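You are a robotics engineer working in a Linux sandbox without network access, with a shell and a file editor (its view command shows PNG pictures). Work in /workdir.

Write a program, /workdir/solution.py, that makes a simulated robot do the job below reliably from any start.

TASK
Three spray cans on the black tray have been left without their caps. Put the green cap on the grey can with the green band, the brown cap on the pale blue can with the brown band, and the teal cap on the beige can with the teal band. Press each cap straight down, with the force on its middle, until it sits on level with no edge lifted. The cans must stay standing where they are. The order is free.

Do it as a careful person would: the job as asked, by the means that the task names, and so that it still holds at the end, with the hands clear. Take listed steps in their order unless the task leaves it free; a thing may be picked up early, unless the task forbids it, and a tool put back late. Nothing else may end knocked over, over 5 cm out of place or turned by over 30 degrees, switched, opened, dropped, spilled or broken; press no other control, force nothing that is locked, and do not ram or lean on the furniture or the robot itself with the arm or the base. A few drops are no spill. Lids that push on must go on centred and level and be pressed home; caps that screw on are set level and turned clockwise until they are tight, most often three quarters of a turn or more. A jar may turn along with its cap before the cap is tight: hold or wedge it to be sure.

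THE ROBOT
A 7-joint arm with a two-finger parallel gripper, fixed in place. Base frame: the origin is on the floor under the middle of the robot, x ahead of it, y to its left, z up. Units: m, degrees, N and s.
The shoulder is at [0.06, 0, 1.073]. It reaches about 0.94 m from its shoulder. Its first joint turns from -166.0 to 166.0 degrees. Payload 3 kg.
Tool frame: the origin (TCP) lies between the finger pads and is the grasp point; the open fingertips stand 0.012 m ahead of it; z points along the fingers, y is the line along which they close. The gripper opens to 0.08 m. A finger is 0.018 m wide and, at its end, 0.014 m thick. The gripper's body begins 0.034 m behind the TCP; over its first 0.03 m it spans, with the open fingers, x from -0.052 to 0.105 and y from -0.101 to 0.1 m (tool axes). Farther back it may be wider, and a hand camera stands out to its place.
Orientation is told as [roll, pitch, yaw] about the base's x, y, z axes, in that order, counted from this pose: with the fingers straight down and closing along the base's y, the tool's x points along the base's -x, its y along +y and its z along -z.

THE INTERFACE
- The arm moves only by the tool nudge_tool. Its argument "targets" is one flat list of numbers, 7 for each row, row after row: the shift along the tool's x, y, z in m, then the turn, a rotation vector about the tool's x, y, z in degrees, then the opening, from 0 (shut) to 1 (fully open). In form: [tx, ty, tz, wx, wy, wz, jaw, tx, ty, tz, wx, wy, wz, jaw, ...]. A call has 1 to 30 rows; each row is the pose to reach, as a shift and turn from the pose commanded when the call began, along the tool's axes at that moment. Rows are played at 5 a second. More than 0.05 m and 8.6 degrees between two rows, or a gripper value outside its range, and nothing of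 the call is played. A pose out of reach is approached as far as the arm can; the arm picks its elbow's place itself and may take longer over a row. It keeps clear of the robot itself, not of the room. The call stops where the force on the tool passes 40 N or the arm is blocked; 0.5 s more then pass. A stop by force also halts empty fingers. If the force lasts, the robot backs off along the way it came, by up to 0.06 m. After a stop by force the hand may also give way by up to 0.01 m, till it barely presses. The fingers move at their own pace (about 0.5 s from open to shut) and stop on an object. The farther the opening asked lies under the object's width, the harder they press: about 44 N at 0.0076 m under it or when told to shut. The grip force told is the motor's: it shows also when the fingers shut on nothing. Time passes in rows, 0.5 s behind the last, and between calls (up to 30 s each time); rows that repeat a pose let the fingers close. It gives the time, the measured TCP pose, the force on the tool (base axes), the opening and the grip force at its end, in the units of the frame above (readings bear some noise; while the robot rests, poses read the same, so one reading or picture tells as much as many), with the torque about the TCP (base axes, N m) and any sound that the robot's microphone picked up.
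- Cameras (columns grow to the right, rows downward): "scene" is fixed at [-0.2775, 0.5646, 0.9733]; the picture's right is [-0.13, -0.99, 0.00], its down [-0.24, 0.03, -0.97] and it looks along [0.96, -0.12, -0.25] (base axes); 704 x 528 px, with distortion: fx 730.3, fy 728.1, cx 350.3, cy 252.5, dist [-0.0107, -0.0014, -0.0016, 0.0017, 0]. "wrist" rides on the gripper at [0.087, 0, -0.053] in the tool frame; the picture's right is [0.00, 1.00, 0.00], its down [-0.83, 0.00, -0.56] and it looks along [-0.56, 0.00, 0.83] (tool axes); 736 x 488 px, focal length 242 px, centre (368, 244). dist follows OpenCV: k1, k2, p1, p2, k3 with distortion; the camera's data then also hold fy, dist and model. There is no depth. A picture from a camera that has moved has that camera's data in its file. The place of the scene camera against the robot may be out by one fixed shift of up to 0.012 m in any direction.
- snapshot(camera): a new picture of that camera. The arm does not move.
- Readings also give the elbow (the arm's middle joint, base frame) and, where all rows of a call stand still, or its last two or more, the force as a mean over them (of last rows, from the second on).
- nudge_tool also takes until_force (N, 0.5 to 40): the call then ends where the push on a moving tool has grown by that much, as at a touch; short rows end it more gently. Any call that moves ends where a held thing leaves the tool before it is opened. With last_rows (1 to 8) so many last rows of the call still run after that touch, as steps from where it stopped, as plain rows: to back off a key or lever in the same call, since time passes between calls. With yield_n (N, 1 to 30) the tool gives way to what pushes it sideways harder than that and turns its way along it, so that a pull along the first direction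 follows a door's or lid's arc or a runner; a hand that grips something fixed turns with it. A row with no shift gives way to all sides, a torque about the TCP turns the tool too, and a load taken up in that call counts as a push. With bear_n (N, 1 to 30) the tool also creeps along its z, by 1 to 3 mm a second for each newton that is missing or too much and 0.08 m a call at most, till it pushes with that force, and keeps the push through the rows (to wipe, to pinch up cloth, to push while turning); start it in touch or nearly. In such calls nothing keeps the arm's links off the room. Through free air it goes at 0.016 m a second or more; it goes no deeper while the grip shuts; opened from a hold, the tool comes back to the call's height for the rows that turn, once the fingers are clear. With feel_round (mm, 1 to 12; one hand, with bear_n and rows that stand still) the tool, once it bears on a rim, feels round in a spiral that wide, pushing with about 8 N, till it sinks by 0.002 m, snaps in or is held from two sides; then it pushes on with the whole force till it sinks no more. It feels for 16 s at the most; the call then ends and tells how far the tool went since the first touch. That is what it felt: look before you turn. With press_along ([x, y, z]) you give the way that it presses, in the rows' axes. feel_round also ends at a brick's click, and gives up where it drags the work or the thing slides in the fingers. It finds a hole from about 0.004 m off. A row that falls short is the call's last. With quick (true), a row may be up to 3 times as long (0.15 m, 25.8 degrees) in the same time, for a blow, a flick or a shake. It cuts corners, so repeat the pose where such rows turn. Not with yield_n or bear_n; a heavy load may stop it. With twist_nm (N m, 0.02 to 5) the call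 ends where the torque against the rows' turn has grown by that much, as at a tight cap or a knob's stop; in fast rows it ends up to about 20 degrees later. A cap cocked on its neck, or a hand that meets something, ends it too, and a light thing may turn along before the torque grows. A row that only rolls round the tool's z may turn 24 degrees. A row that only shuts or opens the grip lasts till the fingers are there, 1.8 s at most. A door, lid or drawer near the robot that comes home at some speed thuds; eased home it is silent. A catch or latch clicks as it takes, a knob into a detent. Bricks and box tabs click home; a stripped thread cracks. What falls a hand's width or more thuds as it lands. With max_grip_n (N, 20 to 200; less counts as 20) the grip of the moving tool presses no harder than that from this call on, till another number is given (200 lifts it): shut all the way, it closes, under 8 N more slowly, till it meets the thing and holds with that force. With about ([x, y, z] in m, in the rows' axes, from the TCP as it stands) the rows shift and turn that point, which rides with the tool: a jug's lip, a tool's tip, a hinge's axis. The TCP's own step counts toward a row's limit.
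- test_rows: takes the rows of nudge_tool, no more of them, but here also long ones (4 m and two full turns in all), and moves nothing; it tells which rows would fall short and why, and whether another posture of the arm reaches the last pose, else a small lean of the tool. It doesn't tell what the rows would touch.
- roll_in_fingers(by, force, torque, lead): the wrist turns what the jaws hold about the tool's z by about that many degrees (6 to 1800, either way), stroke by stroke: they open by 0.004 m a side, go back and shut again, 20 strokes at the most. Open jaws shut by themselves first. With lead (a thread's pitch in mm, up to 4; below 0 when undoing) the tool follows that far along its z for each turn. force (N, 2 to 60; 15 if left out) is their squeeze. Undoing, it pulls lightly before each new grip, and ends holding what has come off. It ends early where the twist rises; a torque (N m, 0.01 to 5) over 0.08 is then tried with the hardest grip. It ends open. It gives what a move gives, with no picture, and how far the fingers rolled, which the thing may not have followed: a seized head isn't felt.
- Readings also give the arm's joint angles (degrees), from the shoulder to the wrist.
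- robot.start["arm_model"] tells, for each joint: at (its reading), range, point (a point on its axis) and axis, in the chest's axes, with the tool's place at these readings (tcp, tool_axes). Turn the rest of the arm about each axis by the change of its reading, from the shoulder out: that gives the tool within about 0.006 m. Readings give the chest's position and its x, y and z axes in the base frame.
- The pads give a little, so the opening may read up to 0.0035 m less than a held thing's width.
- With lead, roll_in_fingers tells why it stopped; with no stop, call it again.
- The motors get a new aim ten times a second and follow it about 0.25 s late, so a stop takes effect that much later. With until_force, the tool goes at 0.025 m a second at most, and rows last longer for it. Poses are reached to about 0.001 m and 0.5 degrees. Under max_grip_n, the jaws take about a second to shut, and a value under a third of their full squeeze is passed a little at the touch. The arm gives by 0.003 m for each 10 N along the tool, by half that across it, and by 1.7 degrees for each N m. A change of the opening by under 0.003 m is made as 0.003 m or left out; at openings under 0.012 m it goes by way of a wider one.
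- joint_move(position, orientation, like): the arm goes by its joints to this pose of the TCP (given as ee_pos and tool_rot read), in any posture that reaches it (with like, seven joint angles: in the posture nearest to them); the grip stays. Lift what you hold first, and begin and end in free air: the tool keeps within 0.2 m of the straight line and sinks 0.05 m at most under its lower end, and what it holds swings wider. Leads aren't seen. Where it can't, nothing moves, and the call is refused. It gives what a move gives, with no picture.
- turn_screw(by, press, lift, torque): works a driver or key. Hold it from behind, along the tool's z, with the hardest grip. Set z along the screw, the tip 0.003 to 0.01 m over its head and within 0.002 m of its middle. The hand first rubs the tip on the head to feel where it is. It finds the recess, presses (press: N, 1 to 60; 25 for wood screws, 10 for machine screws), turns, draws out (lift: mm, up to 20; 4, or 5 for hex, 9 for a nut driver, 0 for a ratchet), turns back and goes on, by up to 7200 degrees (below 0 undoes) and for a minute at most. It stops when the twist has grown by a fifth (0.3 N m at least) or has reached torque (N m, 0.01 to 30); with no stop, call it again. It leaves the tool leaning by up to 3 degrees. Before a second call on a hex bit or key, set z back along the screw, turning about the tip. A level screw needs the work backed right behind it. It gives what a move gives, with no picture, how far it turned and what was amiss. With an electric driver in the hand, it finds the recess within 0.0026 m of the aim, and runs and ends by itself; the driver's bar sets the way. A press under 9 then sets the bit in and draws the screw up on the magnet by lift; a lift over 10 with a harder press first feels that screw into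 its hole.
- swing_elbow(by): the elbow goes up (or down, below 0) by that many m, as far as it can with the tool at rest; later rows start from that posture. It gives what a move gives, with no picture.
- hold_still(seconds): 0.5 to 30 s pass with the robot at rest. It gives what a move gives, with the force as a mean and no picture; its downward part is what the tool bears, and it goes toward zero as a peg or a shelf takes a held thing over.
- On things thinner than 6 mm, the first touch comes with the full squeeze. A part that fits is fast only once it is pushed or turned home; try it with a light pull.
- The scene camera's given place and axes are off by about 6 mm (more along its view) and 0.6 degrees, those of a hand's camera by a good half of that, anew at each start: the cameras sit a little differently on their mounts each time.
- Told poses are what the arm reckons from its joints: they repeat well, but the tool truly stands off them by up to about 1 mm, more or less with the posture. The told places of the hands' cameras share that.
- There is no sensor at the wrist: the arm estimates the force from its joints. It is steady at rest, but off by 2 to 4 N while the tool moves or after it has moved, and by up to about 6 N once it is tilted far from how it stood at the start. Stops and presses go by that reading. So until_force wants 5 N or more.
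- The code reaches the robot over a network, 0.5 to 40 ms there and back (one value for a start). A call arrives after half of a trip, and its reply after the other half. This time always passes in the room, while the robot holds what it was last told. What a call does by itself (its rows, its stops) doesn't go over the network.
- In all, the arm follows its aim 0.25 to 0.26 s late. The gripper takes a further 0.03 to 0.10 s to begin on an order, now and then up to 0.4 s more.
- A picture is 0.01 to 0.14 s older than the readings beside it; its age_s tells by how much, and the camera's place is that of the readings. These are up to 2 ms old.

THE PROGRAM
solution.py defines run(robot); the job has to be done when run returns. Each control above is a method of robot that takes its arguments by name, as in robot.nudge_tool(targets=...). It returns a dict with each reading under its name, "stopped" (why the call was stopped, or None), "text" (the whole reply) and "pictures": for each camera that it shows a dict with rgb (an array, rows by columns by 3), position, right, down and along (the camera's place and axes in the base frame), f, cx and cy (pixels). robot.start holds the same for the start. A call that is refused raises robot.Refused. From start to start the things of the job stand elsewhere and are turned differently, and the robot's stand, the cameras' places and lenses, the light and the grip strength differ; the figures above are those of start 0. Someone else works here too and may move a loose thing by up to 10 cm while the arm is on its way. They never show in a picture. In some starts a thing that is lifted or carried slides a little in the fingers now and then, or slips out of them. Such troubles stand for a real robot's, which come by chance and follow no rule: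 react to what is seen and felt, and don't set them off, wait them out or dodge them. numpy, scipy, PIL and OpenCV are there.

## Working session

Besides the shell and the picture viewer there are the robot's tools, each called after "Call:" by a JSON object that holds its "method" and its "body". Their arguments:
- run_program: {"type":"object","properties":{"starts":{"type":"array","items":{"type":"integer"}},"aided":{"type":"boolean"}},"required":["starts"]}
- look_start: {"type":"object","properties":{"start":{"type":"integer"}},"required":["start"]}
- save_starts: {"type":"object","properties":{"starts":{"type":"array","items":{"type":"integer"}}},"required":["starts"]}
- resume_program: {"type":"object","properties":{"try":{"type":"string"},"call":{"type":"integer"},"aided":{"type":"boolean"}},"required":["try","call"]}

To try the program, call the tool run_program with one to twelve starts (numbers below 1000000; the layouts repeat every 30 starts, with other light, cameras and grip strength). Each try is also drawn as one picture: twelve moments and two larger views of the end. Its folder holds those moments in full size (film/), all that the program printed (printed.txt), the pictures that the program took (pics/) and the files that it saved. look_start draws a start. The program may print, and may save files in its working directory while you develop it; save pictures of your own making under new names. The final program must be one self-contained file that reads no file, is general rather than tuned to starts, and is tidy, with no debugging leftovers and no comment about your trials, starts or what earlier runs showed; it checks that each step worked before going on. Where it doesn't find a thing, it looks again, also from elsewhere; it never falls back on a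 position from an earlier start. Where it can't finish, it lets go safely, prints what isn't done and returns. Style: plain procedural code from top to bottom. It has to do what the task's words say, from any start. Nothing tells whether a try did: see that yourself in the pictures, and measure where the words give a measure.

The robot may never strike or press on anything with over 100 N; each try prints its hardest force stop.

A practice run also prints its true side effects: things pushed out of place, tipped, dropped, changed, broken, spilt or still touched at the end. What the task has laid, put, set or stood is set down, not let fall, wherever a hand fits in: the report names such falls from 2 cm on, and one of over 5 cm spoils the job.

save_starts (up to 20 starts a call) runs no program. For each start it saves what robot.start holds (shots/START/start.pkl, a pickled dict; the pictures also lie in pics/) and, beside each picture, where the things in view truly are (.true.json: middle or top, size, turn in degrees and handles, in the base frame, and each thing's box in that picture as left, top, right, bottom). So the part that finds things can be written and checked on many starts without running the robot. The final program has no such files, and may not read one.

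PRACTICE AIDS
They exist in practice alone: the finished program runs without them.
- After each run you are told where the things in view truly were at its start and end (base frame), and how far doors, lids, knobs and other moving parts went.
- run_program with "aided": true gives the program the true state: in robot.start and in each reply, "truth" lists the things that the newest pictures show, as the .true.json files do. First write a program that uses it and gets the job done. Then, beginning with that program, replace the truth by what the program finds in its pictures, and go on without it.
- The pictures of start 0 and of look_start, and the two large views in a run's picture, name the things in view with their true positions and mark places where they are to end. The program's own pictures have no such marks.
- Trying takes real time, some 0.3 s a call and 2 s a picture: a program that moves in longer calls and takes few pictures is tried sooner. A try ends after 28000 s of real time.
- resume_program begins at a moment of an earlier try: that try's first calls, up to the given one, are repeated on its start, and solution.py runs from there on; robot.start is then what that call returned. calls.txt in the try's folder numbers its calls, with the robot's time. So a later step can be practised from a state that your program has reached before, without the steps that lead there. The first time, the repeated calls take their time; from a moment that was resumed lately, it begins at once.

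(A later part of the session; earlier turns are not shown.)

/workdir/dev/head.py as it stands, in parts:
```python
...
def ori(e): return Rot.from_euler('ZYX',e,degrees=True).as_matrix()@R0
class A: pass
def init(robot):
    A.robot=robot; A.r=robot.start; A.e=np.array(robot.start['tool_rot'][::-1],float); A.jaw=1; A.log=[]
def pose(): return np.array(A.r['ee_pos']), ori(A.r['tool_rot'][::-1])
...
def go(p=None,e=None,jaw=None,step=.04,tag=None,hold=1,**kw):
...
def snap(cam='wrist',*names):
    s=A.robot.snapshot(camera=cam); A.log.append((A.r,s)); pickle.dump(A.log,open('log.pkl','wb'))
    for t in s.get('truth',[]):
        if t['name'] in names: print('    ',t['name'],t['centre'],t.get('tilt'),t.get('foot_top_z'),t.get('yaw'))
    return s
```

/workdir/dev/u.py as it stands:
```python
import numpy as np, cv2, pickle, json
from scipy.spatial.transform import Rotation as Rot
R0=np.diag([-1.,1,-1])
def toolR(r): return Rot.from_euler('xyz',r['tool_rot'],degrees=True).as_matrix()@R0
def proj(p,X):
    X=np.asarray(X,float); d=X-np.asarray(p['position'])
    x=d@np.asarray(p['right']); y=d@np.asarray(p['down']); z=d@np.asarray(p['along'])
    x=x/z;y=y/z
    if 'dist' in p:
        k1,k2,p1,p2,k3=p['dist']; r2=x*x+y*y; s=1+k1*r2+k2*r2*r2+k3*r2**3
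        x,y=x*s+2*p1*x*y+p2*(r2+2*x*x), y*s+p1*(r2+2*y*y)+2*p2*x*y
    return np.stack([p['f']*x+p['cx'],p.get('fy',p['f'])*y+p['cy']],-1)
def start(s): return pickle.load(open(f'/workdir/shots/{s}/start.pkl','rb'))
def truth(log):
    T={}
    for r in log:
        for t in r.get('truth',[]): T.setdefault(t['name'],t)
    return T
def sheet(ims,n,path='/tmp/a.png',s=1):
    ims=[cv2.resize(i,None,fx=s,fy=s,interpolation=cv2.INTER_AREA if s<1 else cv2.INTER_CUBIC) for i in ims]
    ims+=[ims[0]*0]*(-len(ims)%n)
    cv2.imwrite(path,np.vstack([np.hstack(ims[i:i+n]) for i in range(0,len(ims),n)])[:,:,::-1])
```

Call:
{"method": "run_program", "body": {"starts": [9], "aided": true}}

```text
start 9: the program ran to its end; ended at 59 s after 51 calls; force stops 0; side effects: none; picture: runs/005_start9/film.png
truly, at the start (base frame, m): foot spray can middle [0.289, 0.561, 0.649], turned -18.0 degrees; sheen spray can middle [0.405, 0.385, 0.644], turned 21.0 degrees; dry shampoo can middle [0.332, 0.469, 0.643], turned 65.0 degrees; sheen spray can button middle [0.405, 0.385, 0.73], slid to -0.0 (shut 0.0, open 0.003); dry shampoo can button middle [0.332, 0.469, 0.727], slid to -0.0 (shut 0.0, open 0.003); foot spray can button middle [0.289, 0.561, 0.74], slid to -0.0 (shut 0.0, open 0.003); dry shampoo can cap middle [0.428, 0.541, 0.588], turned 45.0 degrees
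truly, at the end (base frame, m): foot spray can middle [0.289, 0.561, 0.649], turned -18.0 degrees; sheen spray can middle [0.405, 0.385, 0.644], turned 21.0 degrees; dry shampoo can middle [0.332, 0.468, 0.643], turned 64.0 degrees; dry shampoo can cap middle [0.332, 0.468, 0.729], turned -90.0 degrees; foot spray can button middle [0.289, 0.561, 0.74], slid to -0.0 (shut 0.0, open 0.003); sheen spray can button middle [0.405, 0.385, 0.73], slid to -0.0 (shut 0.0, open 0.003); toothbrush middle [0.282, 0.656, 0.664], turned 12.0 degrees; toothbrush middle [0.304, 0.681, 0.664], turned 85.0 degrees; toothbrush middle [0.252, 0.669, 0.664], turned -60.0 degrees; foam cleanser bottle pump middle [0.517, 0.65, 0.731], slid to -0.0 (shut 0.0, open 0.014); sun lotion bottle flip lid middle [0.479, 0.694, 0.747], turned to -0.0 degrees (shut 0.0, open 150.0); toothbrush middle [0.287, 0.709, 0.664], turned 157.0 degrees; toothbrush middle [0.255, 0.701, 0.664], turned -131.0 degrees; foot spray can cap middle [0.488, 0.587, 0.592], turned 45.0 degrees; dental floss box middle [0.192, 0.59, 0.583], turned 47.0 degrees; setting spray can cap middle [0.434, 0.726, 0.719], turned 5.0 degrees
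truly, parts that move: sheen spray can button slides from 0 (shut) to 3 (open) mm: -0 at the start, -0 to -0 on the way, -0 at the end; dry shampoo can button slides from 0 (shut) to 3 (open) mm: -0 at the start, -0 to -0 on the way, -0 at the end; foot spray can button slides from 0 (shut) to 3 (open) mm: -0 at the start, -0 to -0 on the way, -0 at the end; foam cleanser bottle pump slides from 0 (shut) to 14 (open) mm: -0 at the start, -0 to -0 on the way, -0 at the end; sun lotion bottle flip lid turns from 0 (shut) to 150 (open) degrees: -0 at the start, -0 to -0 on the way, -0 at the end; body oil spray spray button slides from 0 (shut) to 5 (open) mm: -0 at the start, -0 to -0 on the way, -0 at the end; leave-in spray spray button slides from 0 (shut) to 5 (open) mm: -0 at the start, -0 to -0 on the way, -0 at the end; face mist bottle spray button slides from 0 (shut) to 5 (open) mm: -0 at the start, -0 to -0 on the way, -0 at the end
43] 0 [0.566, 0.72] 63.0
     dry shampoo can cap [0.332, 0.469, 0.729] 0 [0.706, 0.751] -90.0
     dry shampoo can [0.332, 0.469, 0.643] 0 [0.566, 0.72] 63.0
     dry shampoo can cap [0.332, 0.469, 0.729] 0 [0.706, 0.751] -90.0
open [0.3291, 0.4648, 0.7297] [-0.2, 1.0, 44.8] F [-0.3, 0.9, -0.8] T [0.07, 0.02, 0.19] w 0.0799 0.0 None []
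     dry shampoo can [0.332, 0.468, 0.643] 0 [0.566, 0.72] 64.0
     dry shampoo can cap [0.332, 0.468, 0.729] 0 [0.706, 0.751] -90.0
pre [0.331, 0.469, 0.7729] [-0.1, 0.0, 44.9] F [-0.7, 0.8, -1.2] T [-0.23, -0.04, 0.29] w 0.0 17.7 None []
touch [0.3324, 0.4691, 0.7643] [0.3, 0.2, 44.9] F [-0.7, -0.9, -0.6] T [0.2, -0.01, 0.05] w 0.0 17.2 stopped in row 5: the force on the tool changed by as much as was asked; the commanded pose now lies on the row's line, as far along as the tool got []
     dry shampoo can [0.332, 0.468, 0.643] 0 [0.566, 0.72] 63.0
     dry shampoo can cap [0.332, 0.468, 0.729] 0 [0.706, 0.751] -90.0
press [0.3316, 0.4694, 0.7641] [-0.1, -0.2, 44.9] F [-0.2, -1.6, 2.5] T [0.13, -0.02, 0.04] w 0.0 17.2 None []
press [0.3321, 0.4694, 0.7639] [-0.1, -0.2, 44.9] F [-1.0, -2.2, 6.8] T [0.12, -0.02, 0.07] w 0.0 17.8 None []
press [0.3326, 0.4694, 0.7638] [0.2, -0.1, 45.4] F [-1.0, -1.3, 11.7] T [0.03, -0.01, 0.22] w 0.0 17.2 None []
press [0.3324, 0.4697, 0.7638] [0.0, 0.0, 45.0] F [-0.6, -1.7, 16.3] T [0.04, -0.01, 0.22] w 0.0 17.3 None []
press [0.3323, 0.4697, 0.7637] [0.1, -0.1, 44.9] F [-0.8, -1.8, 20.4] T [0.05, -0.01, 0.22] w 0.0 16.7 None []
press [0.3323, 0.4695, 0.7636] [0.1, -0.3, 44.9] F [-0.6, -1.2, 23.6] T [0.05, 0.02, 0.15] w 0.0 17.2 None []
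press [0.3323, 0.4695, 0.7636] [0.2, 0.0, 44.9] F [0.2, -0.3, 27.6] T [0.05, 0.03, 0.15] w 0.0 17.1 None []
press [0.3322, 0.4698, 0.7635] [-0.1, 0.0, 45.4] F [0.9, -1.4, 31.8] T [0.14, 0.1, 0.11] w 0.0 17.6 None []
press [0.3321, 0.4697, 0.7635] [-0.3, -0.2, 44.9] F [1.2, -0.8, 35.9] T [0.07, 0.07, 0.18] w 0.0 16.8 None []
     dry shampoo can [0.332, 0.468, 0.643] 0 [0.566, 0.72] 64.0
     dry shampoo can cap [0.332, 0.468, 0.729] 0 [0.706, 0.751] -90.0
     dry shampoo can [0.332, 0.468, 0.643] 0 [0.566, 0.72] 64.0
     dry shampoo can cap [0.332, 0.468, 0.729] 0 [0.706, 0.751] -90.0
[ 0.0858  0.0003 -0.0536][ 0.086  -0.0001 -0.0532][ 0.086   0.0003 -0.0534][ 0.0859 -0.     -0.0535][ 0.086   0.0004 -0.0535][ 0.0873  0.0003 -0.0531][ 0.087   0.0004 -0.0536][ 0.0873  0.0005 -0.0535][ 0.0873  0.0005 -0.0533][ 0.0872  0.0006 -0.0534][ 0.087   0.0003 -0.0535]
```

```bash
cd /workdir; head -42 runs/005_start9/printed.txt | grep -v "can \[" | cut -c1-170; python3 - <<'E'
import sys; sys.path.insert(0,'dev')
from u import *
log=pickle.load(open('runs/005_start9/log.pkl','rb'))
ims=[list(s['pictures'].values())[0]['rgb'] for r,s in log]
sheet([ims[i][60:488,130:610] for i in (1,2,3,4,5,6,7,11)],4,s=.9)
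E
```

```text
over [0.428, 0.5409, 0.8311] [-0.3, 0.0, 174.8] F [0.3, 0.6, -1.8] T [-0.06, 0.04, 0.08] w 0.0598 0.0 None []
     dry shampoo can cap [0.428, 0.541, 0.588] 0 [0.566, 0.611] 45.0
near [0.4279, 0.54, 0.6715] [0.1, 0.0, 175.2] F [0.0, -0.8, -0.6] T [0.03, 0.15, 0.18] w 0.0598 0.1 None []
     dry shampoo can cap [0.428, 0.541, 0.588] 0 [0.566, 0.611] 45.0
down [0.4279, 0.5417, 0.6064] [0.1, 0.0, 174.7] F [0.0, 0.6, -0.8] T [0.0, 0.1, 0.19] w 0.0598 0.1 None []
     dry shampoo can cap [0.428, 0.541, 0.588] 0 [0.566, 0.611] 45.0
grip [0.4279, 0.5418, 0.6065] [0.1, 0.0, 175.1] F [0.4, 0.7, -1.3] T [0.0, 0.22, 0.18] w 0.0462 22.1 None []
     dry shampoo can cap [0.428, 0.541, 0.589] 0 [0.566, 0.611] 45.0
lift [0.4278, 0.5401, 0.8302] [-0.1, 0.1, 175.1] F [-0.1, 0.7, -0.2] T [-0.05, 0.06, 0.26] w 0.0459 22.1 None []
     dry shampoo can cap [0.428, 0.54, 0.812] 0 [0.79, 0.835] 45.0
above [0.3324, 0.4691, 0.824] [0.3, 0.0, 45.1] F [0.9, 0.5, -1.7] T [-0.05, 0.15, 0.18] w 0.0459 21.8 None []
     dry shampoo can cap [0.331, 0.468, 0.806] 0 [0.783, 0.829] -85.0
above [0.3319, 0.4686, 0.7574] [-0.1, -0.3, 44.7] F [-1.2, 0.0, -0.4] T [0.05, 0.06, 0.19] w 0.0459 22.4 None []
     dry shampoo can cap [0.331, 0.468, 0.74] 0 [0.717, 0.762] -85.0
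step [0.3319, 0.4692, 0.7554] [0.1, 0.4, 45.2] F [-0.8, -0.5, 0.6] T [0.1, 0.08, 0.15] w 0.0459 21.6 None []
step [0.3317, 0.4688, 0.7533] [-0.1, -0.3, 45.1] F [-0.7, 0.6, 0.0] T [-0.08, 0.09, 0.11] w 0.0459 22.3 None []
step [0.332, 0.4689, 0.7515] [0.0, 0.2, 44.9] F [0.0, 0.9, -1.5] T [-0.05, 0.1, 0.01] w 0.0459 21.8 None []
step [0.3319, 0.4689, 0.7496] [0.0, 0.2, 44.9] F [0.3, 0.3, -1.2] T [-0.04, 0.14, 0.13] w 0.0459 21.6 None []
step [0.3325, 0.4695, 0.748] [0.2, -0.3, 44.9] F [0.0, 0.0, -1.7] T [0.01, 0.11, 0.07] w 0.0456 20.8 None []
step [0.3324, 0.4693, 0.7478] [0.1, 0.1, 44.9] F [0.7, 0.9, 2.6] T [-0.03, 0.26, 0.14] w 0.0456 21.3 None []
step [0.332, 0.4697, 0.7478] [-0.2, -0.3, 45.4] F [0.8, 1.0, 7.2] T [-0.02, 0.09, 0.28] w 0.0456 21.4 None []
step [0.3328, 0.4698, 0.7476] [0.0, 0.0, 44.9] F [1.4, -0.1, 10.9] T [0.18, 0.06, 0.24] w 0.0456 21.2 None []
step [0.3327, 0.4697, 0.7476] [0.1, -0.1, 44.9] F [1.3, 0.4, 14.3] T [0.13, 0.11, 0.18] w 0.0456 21.1 None []
step [0.3321, 0.4692, 0.7472] [0.0, -0.2, 44.9] F [2.4, 0.6, 17.3] T [0.05, 0.11, 0.11] w 0.0456 21.1 None []
step [0.332, 0.4692, 0.746] [0.0, -0.2, 44.8] F [2.1, 0.1, 20.2] T [0.01, 0.07, 0.15] w 0.0452 20.3 None []
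step [0.3325, 0.4693, 0.746] [0.1, 0.2, 45.3] F [0.4, 0.6, 22.3] T [0.08, -0.02, 0.09] w 0.0452 20.3 None []
step [0.3326, 0.4694, 0.7448] [0.0, -0.2, 45.3] F [1.8, 1.4, 22.0] T [-0.07, 0.09, 0.28] w 0.0452 20.0 None ['heard: snap']
step [0.3324, 0.4694, 0.7435] [-0.1, -0.2, 44.8] F [1.4, 0.2, 26.2] T [0.03, -0.11, 0.16] w 0.0452 20.5 None []
     dry shampoo can cap [0.332, 0.469, 0.729] 0 [0.706, 0.751] -90.0
     dry shampoo can cap [0.332, 0.469, 0.729] 0 [0.706, 0.751] -90.0
open [0.3291, 0.4648, 0.7297] [-0.2, 1.0, 44.8] F [-0.3, 0.9, -0.8] T [0.07, 0.02, 0.19] w 0.0799 0.0 None []
     dry shampoo can cap [0.332, 0.468, 0.729] 0 [0.706, 0.751] -90.0
```

View /tmp/a.png

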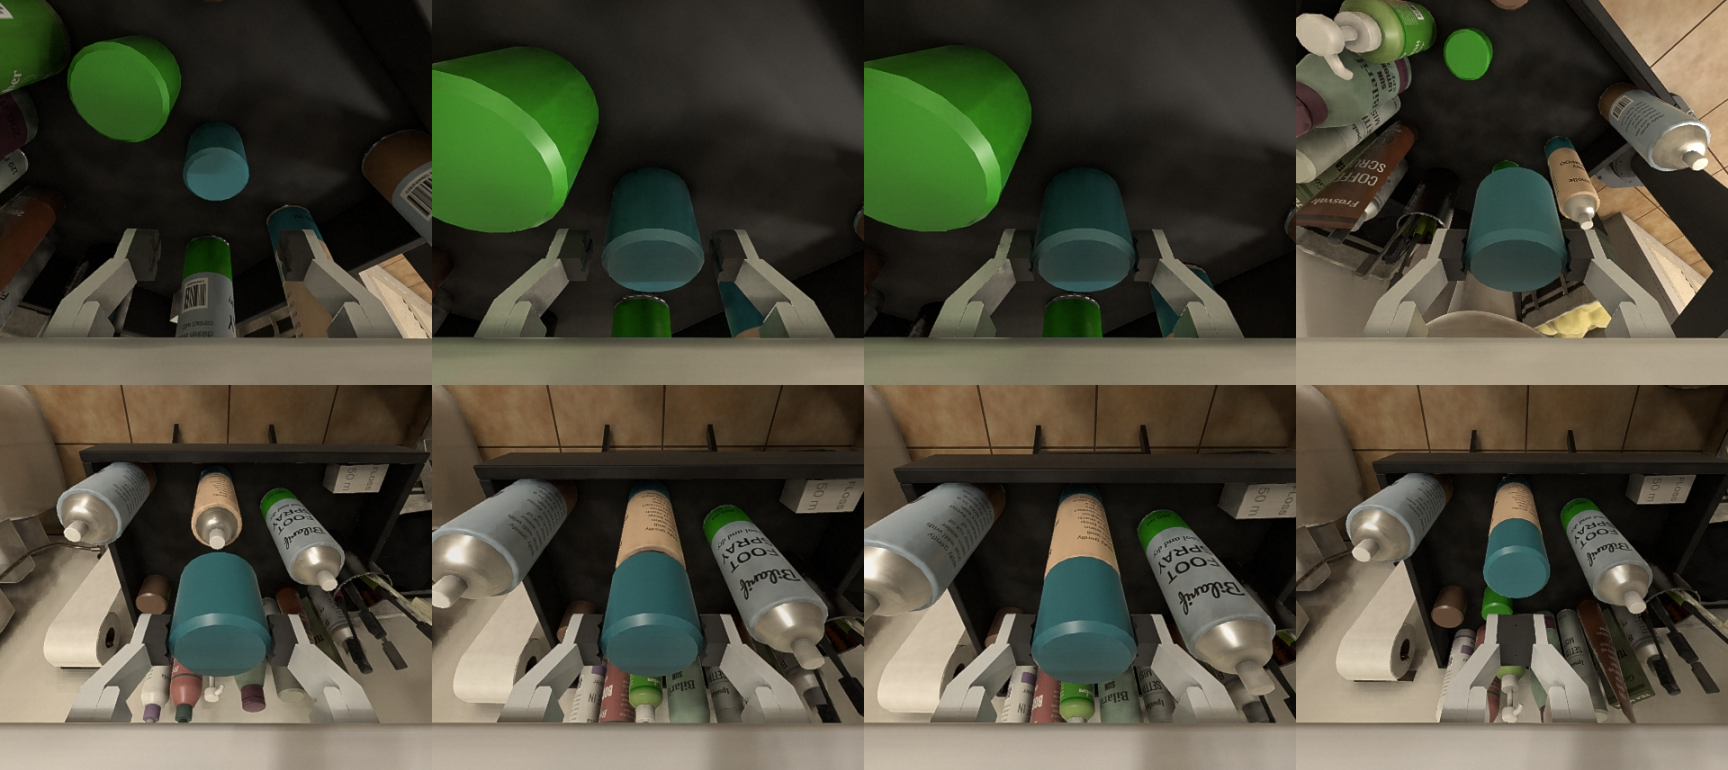

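```bash
cd /workdir; cat dev/head.py > solution.py; cat >> solution.py <<'E'
def tr(n='dry shampoo can cap'):
    s=snap('wrist',n); return np.array([t['centre'] for t in s['truth'] if t['name']==n][0])*[1,1,0]+[0,0,.611]
def run(robot):
    init(robot); up=np.array([0,0,1.]); u=np.array([1,1,0])/2**.5
    cap=np.array([.428,.541,.611]); e=[175,0,0]
    x=-ori(e)[:,0]; y=ori(e)[:,1]
    go(pose()[0]*[1,1,0]+up*.92); go(cap+up*.22,e,jaw=0,max_grip_n=20)
    for off,sg in ((-.014,1),(-.006,-1),(0,1),(.006,-1)):
        # finger edge that trails lies at off along the drag
        d=x*sg; q=cap+d*(off+.009)
        go(q+up*.022,step=.015); go(q+up*.005,step=.002,until_force=5,tag='touch'); go(hold=3,tag='rest'); p=pose()[0]
        print('off',off)
        for k in (1,2): 
            go(p+d*.006*k,step=.003,tag='drag'); tr()
        go(p,step=.003) if A.log[-1][1]['truth'] and [t['tilt'] for t in A.log[-1][1]['truth'] if t['name']=='dry shampoo can cap'][0]>3 else None
        go(pose()[0]+up*.02,step=.004); cap=tr()
    for off in (.012,.016,.019):
        print('pinch',off)
        q=cap-x*off+up*.004
        go(q+up*.02,jaw=.058/.08,hold=3); go(q,step=.008); go(jaw=0,hold=5,tag='grip'); tr()
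        go(q+up*.003,step=.002); go(q+up*.003-x*.015,step=.005,tag='moved'); tr()
        go(q+up*.003,step=.005); go(q,step=.002); go(jaw=.058/.08,hold=3); go(q+up*.02); cap=tr()
E
```

```text
(no output)
```

Call:
{"method": "run_program", "body": {"starts": [9], "aided": true}}

```text
start 9: the program ran to its end; ended at 81 s after 75 calls; force stops 0; side effects: none; picture: runs/006_start9/film.png
truly, at the start (base frame, m): foot spray can middle [0.289, 0.561, 0.649], turned -18.0 degrees; sheen spray can middle [0.405, 0.385, 0.644], turned 21.0 degrees; dry shampoo can middle [0.332, 0.469, 0.643], turned 65.0 degrees; sheen spray can button middle [0.405, 0.385, 0.73], slid to -0.0 (shut 0.0, open 0.003); dry shampoo can button middle [0.332, 0.469, 0.727], slid to -0.0 (shut 0.0, open 0.003); foot spray can button middle [0.289, 0.561, 0.74], slid to -0.0 (shut 0.0, open 0.003); dry shampoo can cap middle [0.428, 0.541, 0.588], turned 45.0 degrees
truly, at the end (base frame, m): foot spray can middle [0.289, 0.561, 0.649], turned -18.0 degrees; sheen spray can middle [0.405, 0.385, 0.644], turned 21.0 degrees; dry shampoo can middle [0.332, 0.469, 0.643], turned 65.0 degrees; dry shampoo can cap middle [0.404, 0.545, 0.588], turned 100.0 degrees; foot spray can cap middle [0.492, 0.588, 0.592], turned 47.0 degrees; sheen spray can cap middle [0.554, 0.533, 0.592], turned 45.0 degrees; foam cleanser bottle middle [0.52, 0.651, 0.634], turned -85.0 degrees; sun lotion bottle middle [0.479, 0.694, 0.654], turned -5.0 degrees; dry shampoo can button middle [0.332, 0.469, 0.727], slid to -0.0 (shut 0.0, open 0.003); foam cleanser bottle pump middle [0.517, 0.65, 0.731], slid to -0.0 (shut 0.0, open 0.014); body oil spray middle [0.581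, 0.651, 0.658], turned 35.0 degrees; sheen spray can button middle [0.405, 0.385, 0.73], slid to -0.0 (shut 0.0, open 0.003); coffee scrub tube middle [0.383, 0.715, 0.663], turned 80.0 degrees; setting spray can middle [0.434, 0.726, 0.638], turned 5.0 degrees; foot spray can button middle [0.289, 0.561, 0.74], slid to -0.0 (shut 0.0, open 0.003); tray table middle [0.41, 0.609, 0.31], turned 45.0 degrees
truly, parts that move: sheen spray can button slides from 0 (shut) to 3 (open) mm: -0 at the start, -0 to -0 on the way, -0 at the end; dry shampoo can button slides from 0 (shut) to 3 (open) mm: -0 at the start, -0 to -0 on the way, -0 at the end; foot spray can button slides from 0 (shut) to 3 (open) mm: -0 at the start, -0 to -0 on the way, -0 at the end; foam cleanser bottle pump slides from 0 (shut) to 14 (open) mm: -0 at the start, -0 to -0 on the way, -0 at the end; sun lotion bottle flip lid turns from 0 (shut) to 150 (open) degrees: -0 at the start, -0 to -0 on the way, -0 at the end; body oil spray spray button slides from 0 (shut) to 5 (open) mm: -0 at the start, -0 to -0 on the way, -0 at the end; leave-in spray spray button slides from 0 (shut) to 5 (open) mm: -0 at the start, -0 to -0 on the way, -0 at the end
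 [0.1, -0.3, -2.0] T [0.04, 0.0, 0.07] w 0.0 17.2 None []
     dry shampoo can cap [0.427, 0.543, 0.588] 0 [0.566, 0.611] 45.0
drag [0.4051, 0.5438, 0.6239] [0.3, -0.1, 175.1] F [0.7, -0.3, -0.9] T [-0.07, 0.28, -0.01] w 0.0 17.5 None []
     dry shampoo can cap [0.426, 0.543, 0.588] 0 [0.566, 0.611] 45.0
     dry shampoo can cap [0.426, 0.543, 0.588] 0 [0.566, 0.611] 45.0
touch [0.4415, 0.5424, 0.6239] [0.3, -0.1, 175.1] F [-0.9, -0.1, -1.7] T [-0.07, -0.05, 0.16] w 0.0 17.3 stopped in row 8: the force on the tool changed by as much as was asked; the commanded pose now lies on the row's line, as far along as the tool got []
rest [0.4415, 0.5423, 0.6239] [-0.2, -0.1, 174.6] F [-0.5, -0.1, -1.6] T [0.02, 0.02, 0.23] w 0.0 17.1 None []
off 0.006
drag [0.4474, 0.5418, 0.6239] [0.4, 0.4, 175.1] F [0.5, -0.3, -2.3] T [0.09, 0.23, 0.23] w 0.0 16.8 None []
     dry shampoo can cap [0.427, 0.543, 0.588] 0 [0.566, 0.611] 45.0
drag [0.453, 0.5408, 0.624] [-0.2, -0.1, 175.1] F [-0.1, -1.3, -1.6] T [0.16, 0.07, 0.18] w 0.0 17.4 None []
     dry shampoo can cap [0.427, 0.543, 0.588] 0 [0.566, 0.611] 45.0
     dry shampoo can cap [0.427, 0.543, 0.588] 0 [0.566, 0.611] 45.0
pinch 0.012
grip [0.4384, 0.5419, 0.6145] [0.0, -0.1, 175.0] F [-0.6, -0.8, -0.3] T [0.16, 0.02, 0.1] w 0.0449 22.0 None []
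     dry shampoo can cap [0.427, 0.542, 0.589] 0 [0.566, 0.611] 45.0
moved [0.4535, 0.5401, 0.6179] [0.1, -0.1, 175.0] F [-0.8, 0.1, -1.4] T [-0.06, 0.01, 0.0] w 0.0449 21.9 None []
     dry shampoo can cap [0.442, 0.54, 0.592] 0 [0.569, 0.614] 44.0
     dry shampoo can cap [0.427, 0.542, 0.588] 0 [0.566, 0.611] 44.0
pinch 0.016
grip [0.4434, 0.541, 0.615] [0.0, -0.1, 175.0] F [0.2, -0.8, -1.7] T [0.19, 0.19, 0.06] w 0.0439 22.1 None []
     dry shampoo can cap [0.427, 0.542, 0.589] 0 [0.566, 0.611] 44.0
moved [0.4577, 0.539, 0.6188] [0.1, 0.3, 175.0] F [0.7, -1.4, -0.7] T [0.16, -0.05, 0.18] w 0.0439 21.3 None []
     dry shampoo can cap [0.441, 0.54, 0.592] 1 [0.57, 0.615] 44.0
     dry shampoo can cap [0.426, 0.541, 0.588] 0 [0.566, 0.611] 44.0
pinch 0.019
grip [0.445, 0.5392, 0.6152] [0.0, 0.0, 175.1] F [0.8, 0.1, -0.8] T [-0.04, 0.39, 0.19] w 0.0 15.5 None []
     dry shampoo can cap [0.404, 0.545, 0.588] 0 [0.566, 0.611] 100.0
moved [0.4595, 0.5385, 0.6183] [0.0, 0.0, 175.0] F [-1.4, 0.5, -2.1] T [-0.12, -0.03, 0.17] w 0.0 15.0 None []
     dry shampoo can cap [0.404, 0.545, 0.588] 0 [0.566, 0.611] 100.0
     dry shampoo can cap [0.404, 0.545, 0.588] 0 [0.566, 0.611] 100.0
```

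```bash
cd /workdir; cat $(ls -d runs/* | tail -1)/printed.txt | sed 's/dry shampoo can//; s/T \[[^]]*\]//' | cut -c1-110 | head -40
```

```text
touch [0.4336, 0.5408, 0.6239] [0.2, 0.2, 174.9] F [1.1, 0.0, -0.9]  w 0.0 17.3 stopped in row 8: the force on
rest [0.4332, 0.5401, 0.624] [-0.2, -0.2, 175.2] F [1.0, -0.4, -1.1]  w 0.0 17.5 None []
off -0.014
drag [0.4266, 0.5407, 0.6239] [-0.2, -0.2, 175.2] F [0.8, -0.3, -1.3]  w 0.0 16.9 None []
      cap [0.427, 0.542, 0.588] 0 [0.566, 0.611] 45.0
drag [0.422, 0.5409, 0.6242] [0.4, 0.2, 174.7] F [1.4, -0.7, -2.0]  w 0.0 17.7 None []
      cap [0.426, 0.542, 0.588] 0 [0.566, 0.611] 45.0
      cap [0.426, 0.542, 0.588] 0 [0.566, 0.611] 45.0
touch [0.4288, 0.5425, 0.6239] [0.0, 0.1, 174.9] F [0.6, -0.5, -1.1]  w 0.0 17.5 stopped in row 7: the force o
rest [0.4288, 0.5425, 0.624] [0.0, 0.1, 174.9] F [0.6, -0.5, -1.2]  w 0.0 17.3 None []
off -0.006
drag [0.4348, 0.5413, 0.6239] [0.0, 0.0, 175.4] F [0.1, 0.6, -1.4]  w 0.0 16.7 None []
      cap [0.426, 0.542, 0.588] 0 [0.566, 0.611] 45.0
drag [0.4405, 0.5414, 0.624] [0.0, 0.0, 174.8] F [0.0, -0.5, -1.7]  w 0.0 17.4 None []
      cap [0.426, 0.542, 0.588] 0 [0.566, 0.611] 45.0
      cap [0.426, 0.542, 0.588] 0 [0.566, 0.611] 45.0
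touch [0.4171, 0.5428, 0.6239] [-0.1, -0.2, 175.2] F [1.1, -0.7, -0.5]  w 0.0 17.3 stopped in row 8: the force
rest [0.4171, 0.5428, 0.6239] [-0.1, -0.2, 175.2] F [1.1, -0.8, -1.3]  w 0.0 16.8 None []
off 0
drag [0.4113, 0.5435, 0.6241] [0.0, 0.3, 174.7] F [0.1, -0.3, -2.0]  w 0.0 17.2 None []
      cap [0.427, 0.543, 0.588] 0 [0.566, 0.611] 45.0
drag [0.4051, 0.5438, 0.6239] [0.3, -0.1, 175.1] F [0.7, -0.3, -0.9]  w 0.0 17.5 None []
      cap [0.426, 0.543, 0.588] 0 [0.566, 0.611] 45.0
      cap [0.426, 0.543, 0.588] 0 [0.566, 0.611] 45.0
touch [0.4415, 0.5424, 0.6239] [0.3, -0.1, 175.1] F [-0.9, -0.1, -1.7]  w 0.0 17.3 stopped in row 8: the force
rest [0.4415, 0.5423, 0.6239] [-0.2, -0.1, 174.6] F [-0.5, -0.1, -1.6]  w 0.0 17.1 None []
off 0.006
drag [0.4474, 0.5418, 0.6239] [0.4, 0.4, 175.1] F [0.5, -0.3, -2.3]  w 0.0 16.8 None []
      cap [0.427, 0.543, 0.588] 0 [0.566, 0.611] 45.0
drag [0.453, 0.5408, 0.624] [-0.2, -0.1, 175.1] F [-0.1, -1.3, -1.6]  w 0.0 17.4 None []
      cap [0.427, 0.543, 0.588] 0 [0.566, 0.611] 45.0
      cap [0.427, 0.543, 0.588] 0 [0.566, 0.611] 45.0
pinch 0.012
grip [0.4384, 0.5419, 0.6145] [0.0, -0.1, 175.0] F [-0.6, -0.8, -0.3]  w 0.0449 22.0 None []
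      cap [0.427, 0.542, 0.589] 0 [0.566, 0.611] 45.0
moved [0.4535, 0.5401, 0.6179] [0.1, -0.1, 175.0] F [-0.8, 0.1, -1.4]  w 0.0449 21.9 None []
      cap [0.442, 0.54, 0.592] 0 [0.569, 0.614] 44.0
      cap [0.427, 0.542, 0.588] 0 [0.566, 0.611] 44.0
pinch 0.016
grip [0.4434, 0.541, 0.615] [0.0, -0.1, 175.0] F [0.2, -0.8, -1.7]  w 0.0439 22.1 None []
```

```bash
cd /workdir; cat dev/head.py > solution.py; cat >> solution.py <<'E'
def tr(n='dry shampoo can cap'):
    s=snap('wrist',n); return np.array([t['centre'] for t in s['truth'] if t['name']==n][0])*[1,1,0]+[0,0,.611]
def run(robot):
    init(robot); up=np.array([0,0,1.]); u=np.array([1,1,0])/2**.5
    cap=np.array([.428,.541,.611]); e=[175,0,0]
    x=-ori(e)[:,0]; y=ori(e)[:,1]
    go(pose()[0]*[1,1,0]+up*.92); go(cap+up*.22,e,jaw=0,max_grip_n=20)
    for off,sg in ((-.014,1),(-.004,-1),(.004,1),(.012,-1)):
        d=x*sg; q=cap+d*(off+.009)
        go(q+up*.022,step=.015); go(q+up*.005,step=.002,until_force=5); p=pose()[0]-up*.002; go(p,hold=3,tag='rest')
        print('off',off)
        for k in (1,2): 
            go(p+d*.005*k,step=.003,tag='drag'); tr()
        go(p,step=.003) if [t['tilt'] for t in A.log[-1][1]['truth'] if t['name']=='dry shampoo can cap'][0]>3 else None
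        go(pose()[0]+up*.02,step=.004); cap=tr()
    go(jaw=.06/.08,hold=3); go(cap-up*.005,step=.01); go(jaw=0,hold=5); go(cap+up*.2,step=.02)
    can=np.array([.332,.469,.706]); go(can+up*.1,[45,0,0]); c=tr(); o=(c-pose()[0])*[1,1,0]; print('in hand',o)
    for dx,tilt in ((.003,0),(.006,0),(0,5)):
        print('seat',dx,tilt)
        q=can-o+u*(dx-.04*np.radians(tilt)*0)
        go(q+up*.075,[45,tilt,0],step=.01); go(q+up*.035,step=.003,until_force=5,tag='touch'); snap('wrist','dry shampoo can cap','dry shampoo can')
        go(pose()[0]-up*.002,hold=2,tag='lean'); snap('wrist','dry shampoo can cap','dry shampoo can')
        if tilt==0: go(q+up*.08,step=.005); tr()
    go(pose()[0]+up*.002); go(jaw=.06/.08,hold=3); go(pose()[0]+up*.035,step=.01); tr()
    go(can+up*.075,[45,0,0],jaw=0,hold=4); go(can+up*.04,step=.003,until_force=6,tag='touch')
    go(hold=10,bear_n=30,tag='bear'); go(pose()[0]+up*.04,step=.005,tag='up'); tr()
E
```

```text
(no output)
```

Call:
{"method": "run_program", "body": {"starts": [9], "aided": true}}

```text
start 9: the program crashed; ended at 57 s after 47 calls; force stops 0; side effects: none; picture: runs/007_start9/film.png
truly, at the start (base frame, m): foot spray can middle [0.289, 0.561, 0.649], turned -18.0 degrees; sheen spray can middle [0.405, 0.385, 0.644], turned 21.0 degrees; dry shampoo can middle [0.332, 0.469, 0.643], turned 65.0 degrees; sheen spray can button middle [0.405, 0.385, 0.73], slid to -0.0 (shut 0.0, open 0.003); dry shampoo can button middle [0.332, 0.469, 0.727], slid to -0.0 (shut 0.0, open 0.003); foot spray can button middle [0.289, 0.561, 0.74], slid to -0.0 (shut 0.0, open 0.003); dry shampoo can cap middle [0.428, 0.541, 0.588], turned 45.0 degrees
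truly, at the end (base frame, m): foot spray can middle [0.289, 0.561, 0.649], turned -18.0 degrees; sheen spray can middle [0.405, 0.385, 0.644], turned 21.0 degrees; dry shampoo can middle [0.332, 0.469, 0.643], turned 65.0 degrees; dry shampoo can button middle [0.332, 0.469, 0.727], slid to -0.0 (shut 0.0, open 0.003); foot spray can button middle [0.289, 0.561, 0.74], slid to -0.0 (shut 0.0, open 0.003); sheen spray can button middle [0.405, 0.385, 0.73], slid to -0.0 (shut 0.0, open 0.003); foam cleanser bottle pump middle [0.517, 0.65, 0.731], slid to -0.0 (shut 0.0, open 0.014); sun lotion bottle flip lid middle [0.479, 0.694, 0.747], turned to -0.0 degrees (shut 0.0, open 150.0); dry shampoo can cap middle [0.397, 0.525, 0.588], turned 6.0 degrees; toothbrush middle [0.282, 0.656, 0.664], turned 12.0 degrees; setting spray can cap middle [0.434, 0.726, 0.719], turned 5.0 degrees; toothbrush middle [0.304, 0.681, 0.664], turned 85.0 degrees; body oil spray spray button middle [0.581, 0.651, 0.764], slid to -0.0 (shut 0.0, open 0.005); foot spray can cap middle [0.488, 0.587, 0.592], turned 45.0 degrees; toothbrush middle [0.252, 0.669, 0.664], turned -60.0 degrees; face mist bottle spray button middle [0.331, 0.747, 0.724], slid to -0.0 (shut 0.0, open 0.005)
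truly, parts that move: sheen spray can button slides from 0 (shut) to 3 (open) mm: -0 at the start, -0 to -0 on the way, -0 at the end; dry shampoo can button slides from 0 (shut) to 3 (open) mm: -0 at the start, -0 to -0 on the way, -0 at the end; foot spray can button slides from 0 (shut) to 3 (open) mm: -0 at the start, -0 to -0 on the way, -0 at the end; foam cleanser bottle pump slides from 0 (shut) to 14 (open) mm: -0 at the start, -0 to -0 on the way, -0 at the end; sun lotion bottle flip lid turns from 0 (shut) to 150 (open) degrees: -0 at the start, -0 to -0 on the way, -0 at the end; body oil spray spray button slides from 0 (shut) to 5 (open) mm: -0 at the start, -0 to -0 on the way, -0 at the end; leave-in spray spray button slides from 0 (shut) to 5 (open) mm: -0 at the start, -0 to -0 on the way, -0 at the end; face mist bottle spray button slides from 0 (shut) to 5 (open) mm: -0 at the start, -0 to -0 on the way, -0 at the end
-0.1, 3.8] T [0.08, 0.15, 0.33] w 0.0 17.1 None []
off 0.004
drag [0.4111, 0.5431, 0.6239] [-0.1, 0.5, 174.6] F [2.5, -0.8, 6.5] T [0.04, -0.04, 0.06] w 0.0 17.8 None []
     dry shampoo can cap [0.424, 0.542, 0.589] 1 [0.566, 0.612] 45.0
drag [0.4059, 0.543, 0.6237] [0.1, 0.0, 175.3] F [3.6, -1.0, 10.4] T [-0.09, 0.03, 0.11] w 0.0 17.9 None []
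     dry shampoo can cap [0.419, 0.542, 0.589] 0 [0.566, 0.611] 45.0
     dry shampoo can cap [0.417, 0.541, 0.588] 0 [0.566, 0.611] 45.0
None [0.4387, 0.5396, 0.624] [0.1, 0.0, 174.8] F [-1.0, 0.1, -0.9] T [0.03, 0.03, 0.11] w 0.0 17.0 stopped in row 8: the force on the tool changed by as much as was asked; the commanded pose now lies on the row's line, as far along as the tool got []
rest [0.4385, 0.5392, 0.6239] [0.0, 0.0, 174.8] F [-1.6, 0.1, 2.3] T [0.1, 0.05, 0.09] w 0.0 18.0 None []
off 0.012
drag [0.444, 0.5399, 0.6245] [-0.1, 0.0, 175.3] F [-1.6, -1.4, 7.1] T [-0.16, 0.23, -0.06] w 0.0 17.8 None []
     dry shampoo can cap [0.42, 0.541, 0.591] 6 [0.565, 0.617] 46.0
drag [0.4506, 0.5396, 0.6247] [-0.1, 0.0, 174.8] F [-0.5, -1.4, 11.2] T [-0.01, 0.08, 0.15] w 0.0 17.2 None []
     dry shampoo can cap [0.424, 0.542, 0.593] 15 [0.563, 0.623] 46.0
     dry shampoo can cap [0.415, 0.54, 0.588] 0 [0.566, 0.611] 45.0
None [0.3897, 0.5189, 0.8094] [-0.2, -0.1, 135.1] F [-1.0, -0.5, -0.9] T [0.03, -0.08, 0.22] w 0.0 17.2 stopped in row 6: the held thing left the tool; the commanded pose is now the measured one ['heard: thud']
     dry shampoo can cap [0.397, 0.525, 0.588] 0 [0.566, 0.611] 6.0
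in hand [ 0.0073  0.0061 -0.    ]
seat 0.003 0
Traceback (most recent call last):
  File "solution.py", line 49, in run
    go(q+up*.075,[45,tilt,0],step=.01); go(q+up*.035,step=.003,until_force=5,tag='touch'); snap('wrist','dry shampoo can cap','dry shampoo can')
    ~~^^^^^^^^^^^^^^^^^^^^^^^^^^^^^^^^
  File "solution.py", line 20, in go
    A.r=A.robot.nudge_tool(targets=[float(x) for x in rows],**kw)
        ~~~~~~~~~~~~~~~~~~^^^^^^^^^^^^^^^^^^^^^^^^^^^^^^^^^^^^^^^
Refused: row 1 steps farther than a row can; nothing moved
```

```bash
cd /workdir; cat $(ls -d runs/* | tail -1)/printed.txt | sed 's/dry shampoo can//; s/T \[[^]]*\]//; s/stopped in row.*got/STOP/' | grep -v ^None | cut -c1-110 | head -34
```

```text
rest [0.4345, 0.5403, 0.6238] [0.1, -0.2, 175.4] F [-1.2, 0.3, 2.2]  w 0.0 17.5 None []
off -0.014
drag [0.43, 0.5412, 0.6237] [-0.5, 0.1, 174.9] F [1.3, -0.8, 4.5]  w 0.0 16.9 None []
      cap [0.425, 0.543, 0.588] 0 [0.566, 0.611] 45.0
drag [0.4249, 0.5417, 0.6236] [-0.3, 0.2, 174.8] F [4.5, -0.9, 9.3]  w 0.0 17.3 None []
      cap [0.42, 0.543, 0.588] 0 [0.566, 0.611] 45.0
      cap [0.417, 0.542, 0.588] 0 [0.566, 0.611] 45.0
rest [0.4229, 0.5422, 0.6238] [-0.1, 0.0, 175.2] F [0.5, -0.2, 1.5]  w 0.0 17.4 None []
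off -0.004
drag [0.4244, 0.5417, 0.6237] [-0.3, 0.0, 174.7] F [-3.2, 1.0, 6.0]  w 0.0 17.0 None []
      cap [0.42, 0.543, 0.588] 0 [0.566, 0.611] 45.0
drag [0.4321, 0.5405, 0.6238] [-0.1, 0.0, 175.3] F [-3.8, 0.2, 6.8]  w 0.0 16.9 None []
      cap [0.428, 0.542, 0.588] 0 [0.566, 0.611] 45.0
      cap [0.428, 0.541, 0.588] 0 [0.566, 0.611] 45.0
rest [0.4154, 0.5425, 0.6238] [0.1, 0.2, 175.2] F [-0.1, -0.1, 3.8]  w 0.0 17.1 None []
off 0.004
drag [0.4111, 0.5431, 0.6239] [-0.1, 0.5, 174.6] F [2.5, -0.8, 6.5]  w 0.0 17.8 None []
      cap [0.424, 0.542, 0.589] 1 [0.566, 0.612] 45.0
drag [0.4059, 0.543, 0.6237] [0.1, 0.0, 175.3] F [3.6, -1.0, 10.4]  w 0.0 17.9 None []
      cap [0.419, 0.542, 0.589] 0 [0.566, 0.611] 45.0
      cap [0.417, 0.541, 0.588] 0 [0.566, 0.611] 45.0
rest [0.4385, 0.5392, 0.6239] [0.0, 0.0, 174.8] F [-1.6, 0.1, 2.3]  w 0.0 18.0 None []
off 0.012
drag [0.444, 0.5399, 0.6245] [-0.1, 0.0, 175.3] F [-1.6, -1.4, 7.1]  w 0.0 17.8 None []
      cap [0.42, 0.541, 0.591] 6 [0.565, 0.617] 46.0
drag [0.4506, 0.5396, 0.6247] [-0.1, 0.0, 174.8] F [-0.5, -1.4, 11.2]  w 0.0 17.2 None []
      cap [0.424, 0.542, 0.593] 15 [0.563, 0.623] 46.0
      cap [0.415, 0.54, 0.588] 0 [0.566, 0.611] 45.0
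      cap [0.397, 0.525, 0.588] 0 [0.566, 0.611] 6.0
in hand [ 0.0073  0.0061 -0.    ]
seat 0.003 0
Traceback (most recent call last):
```

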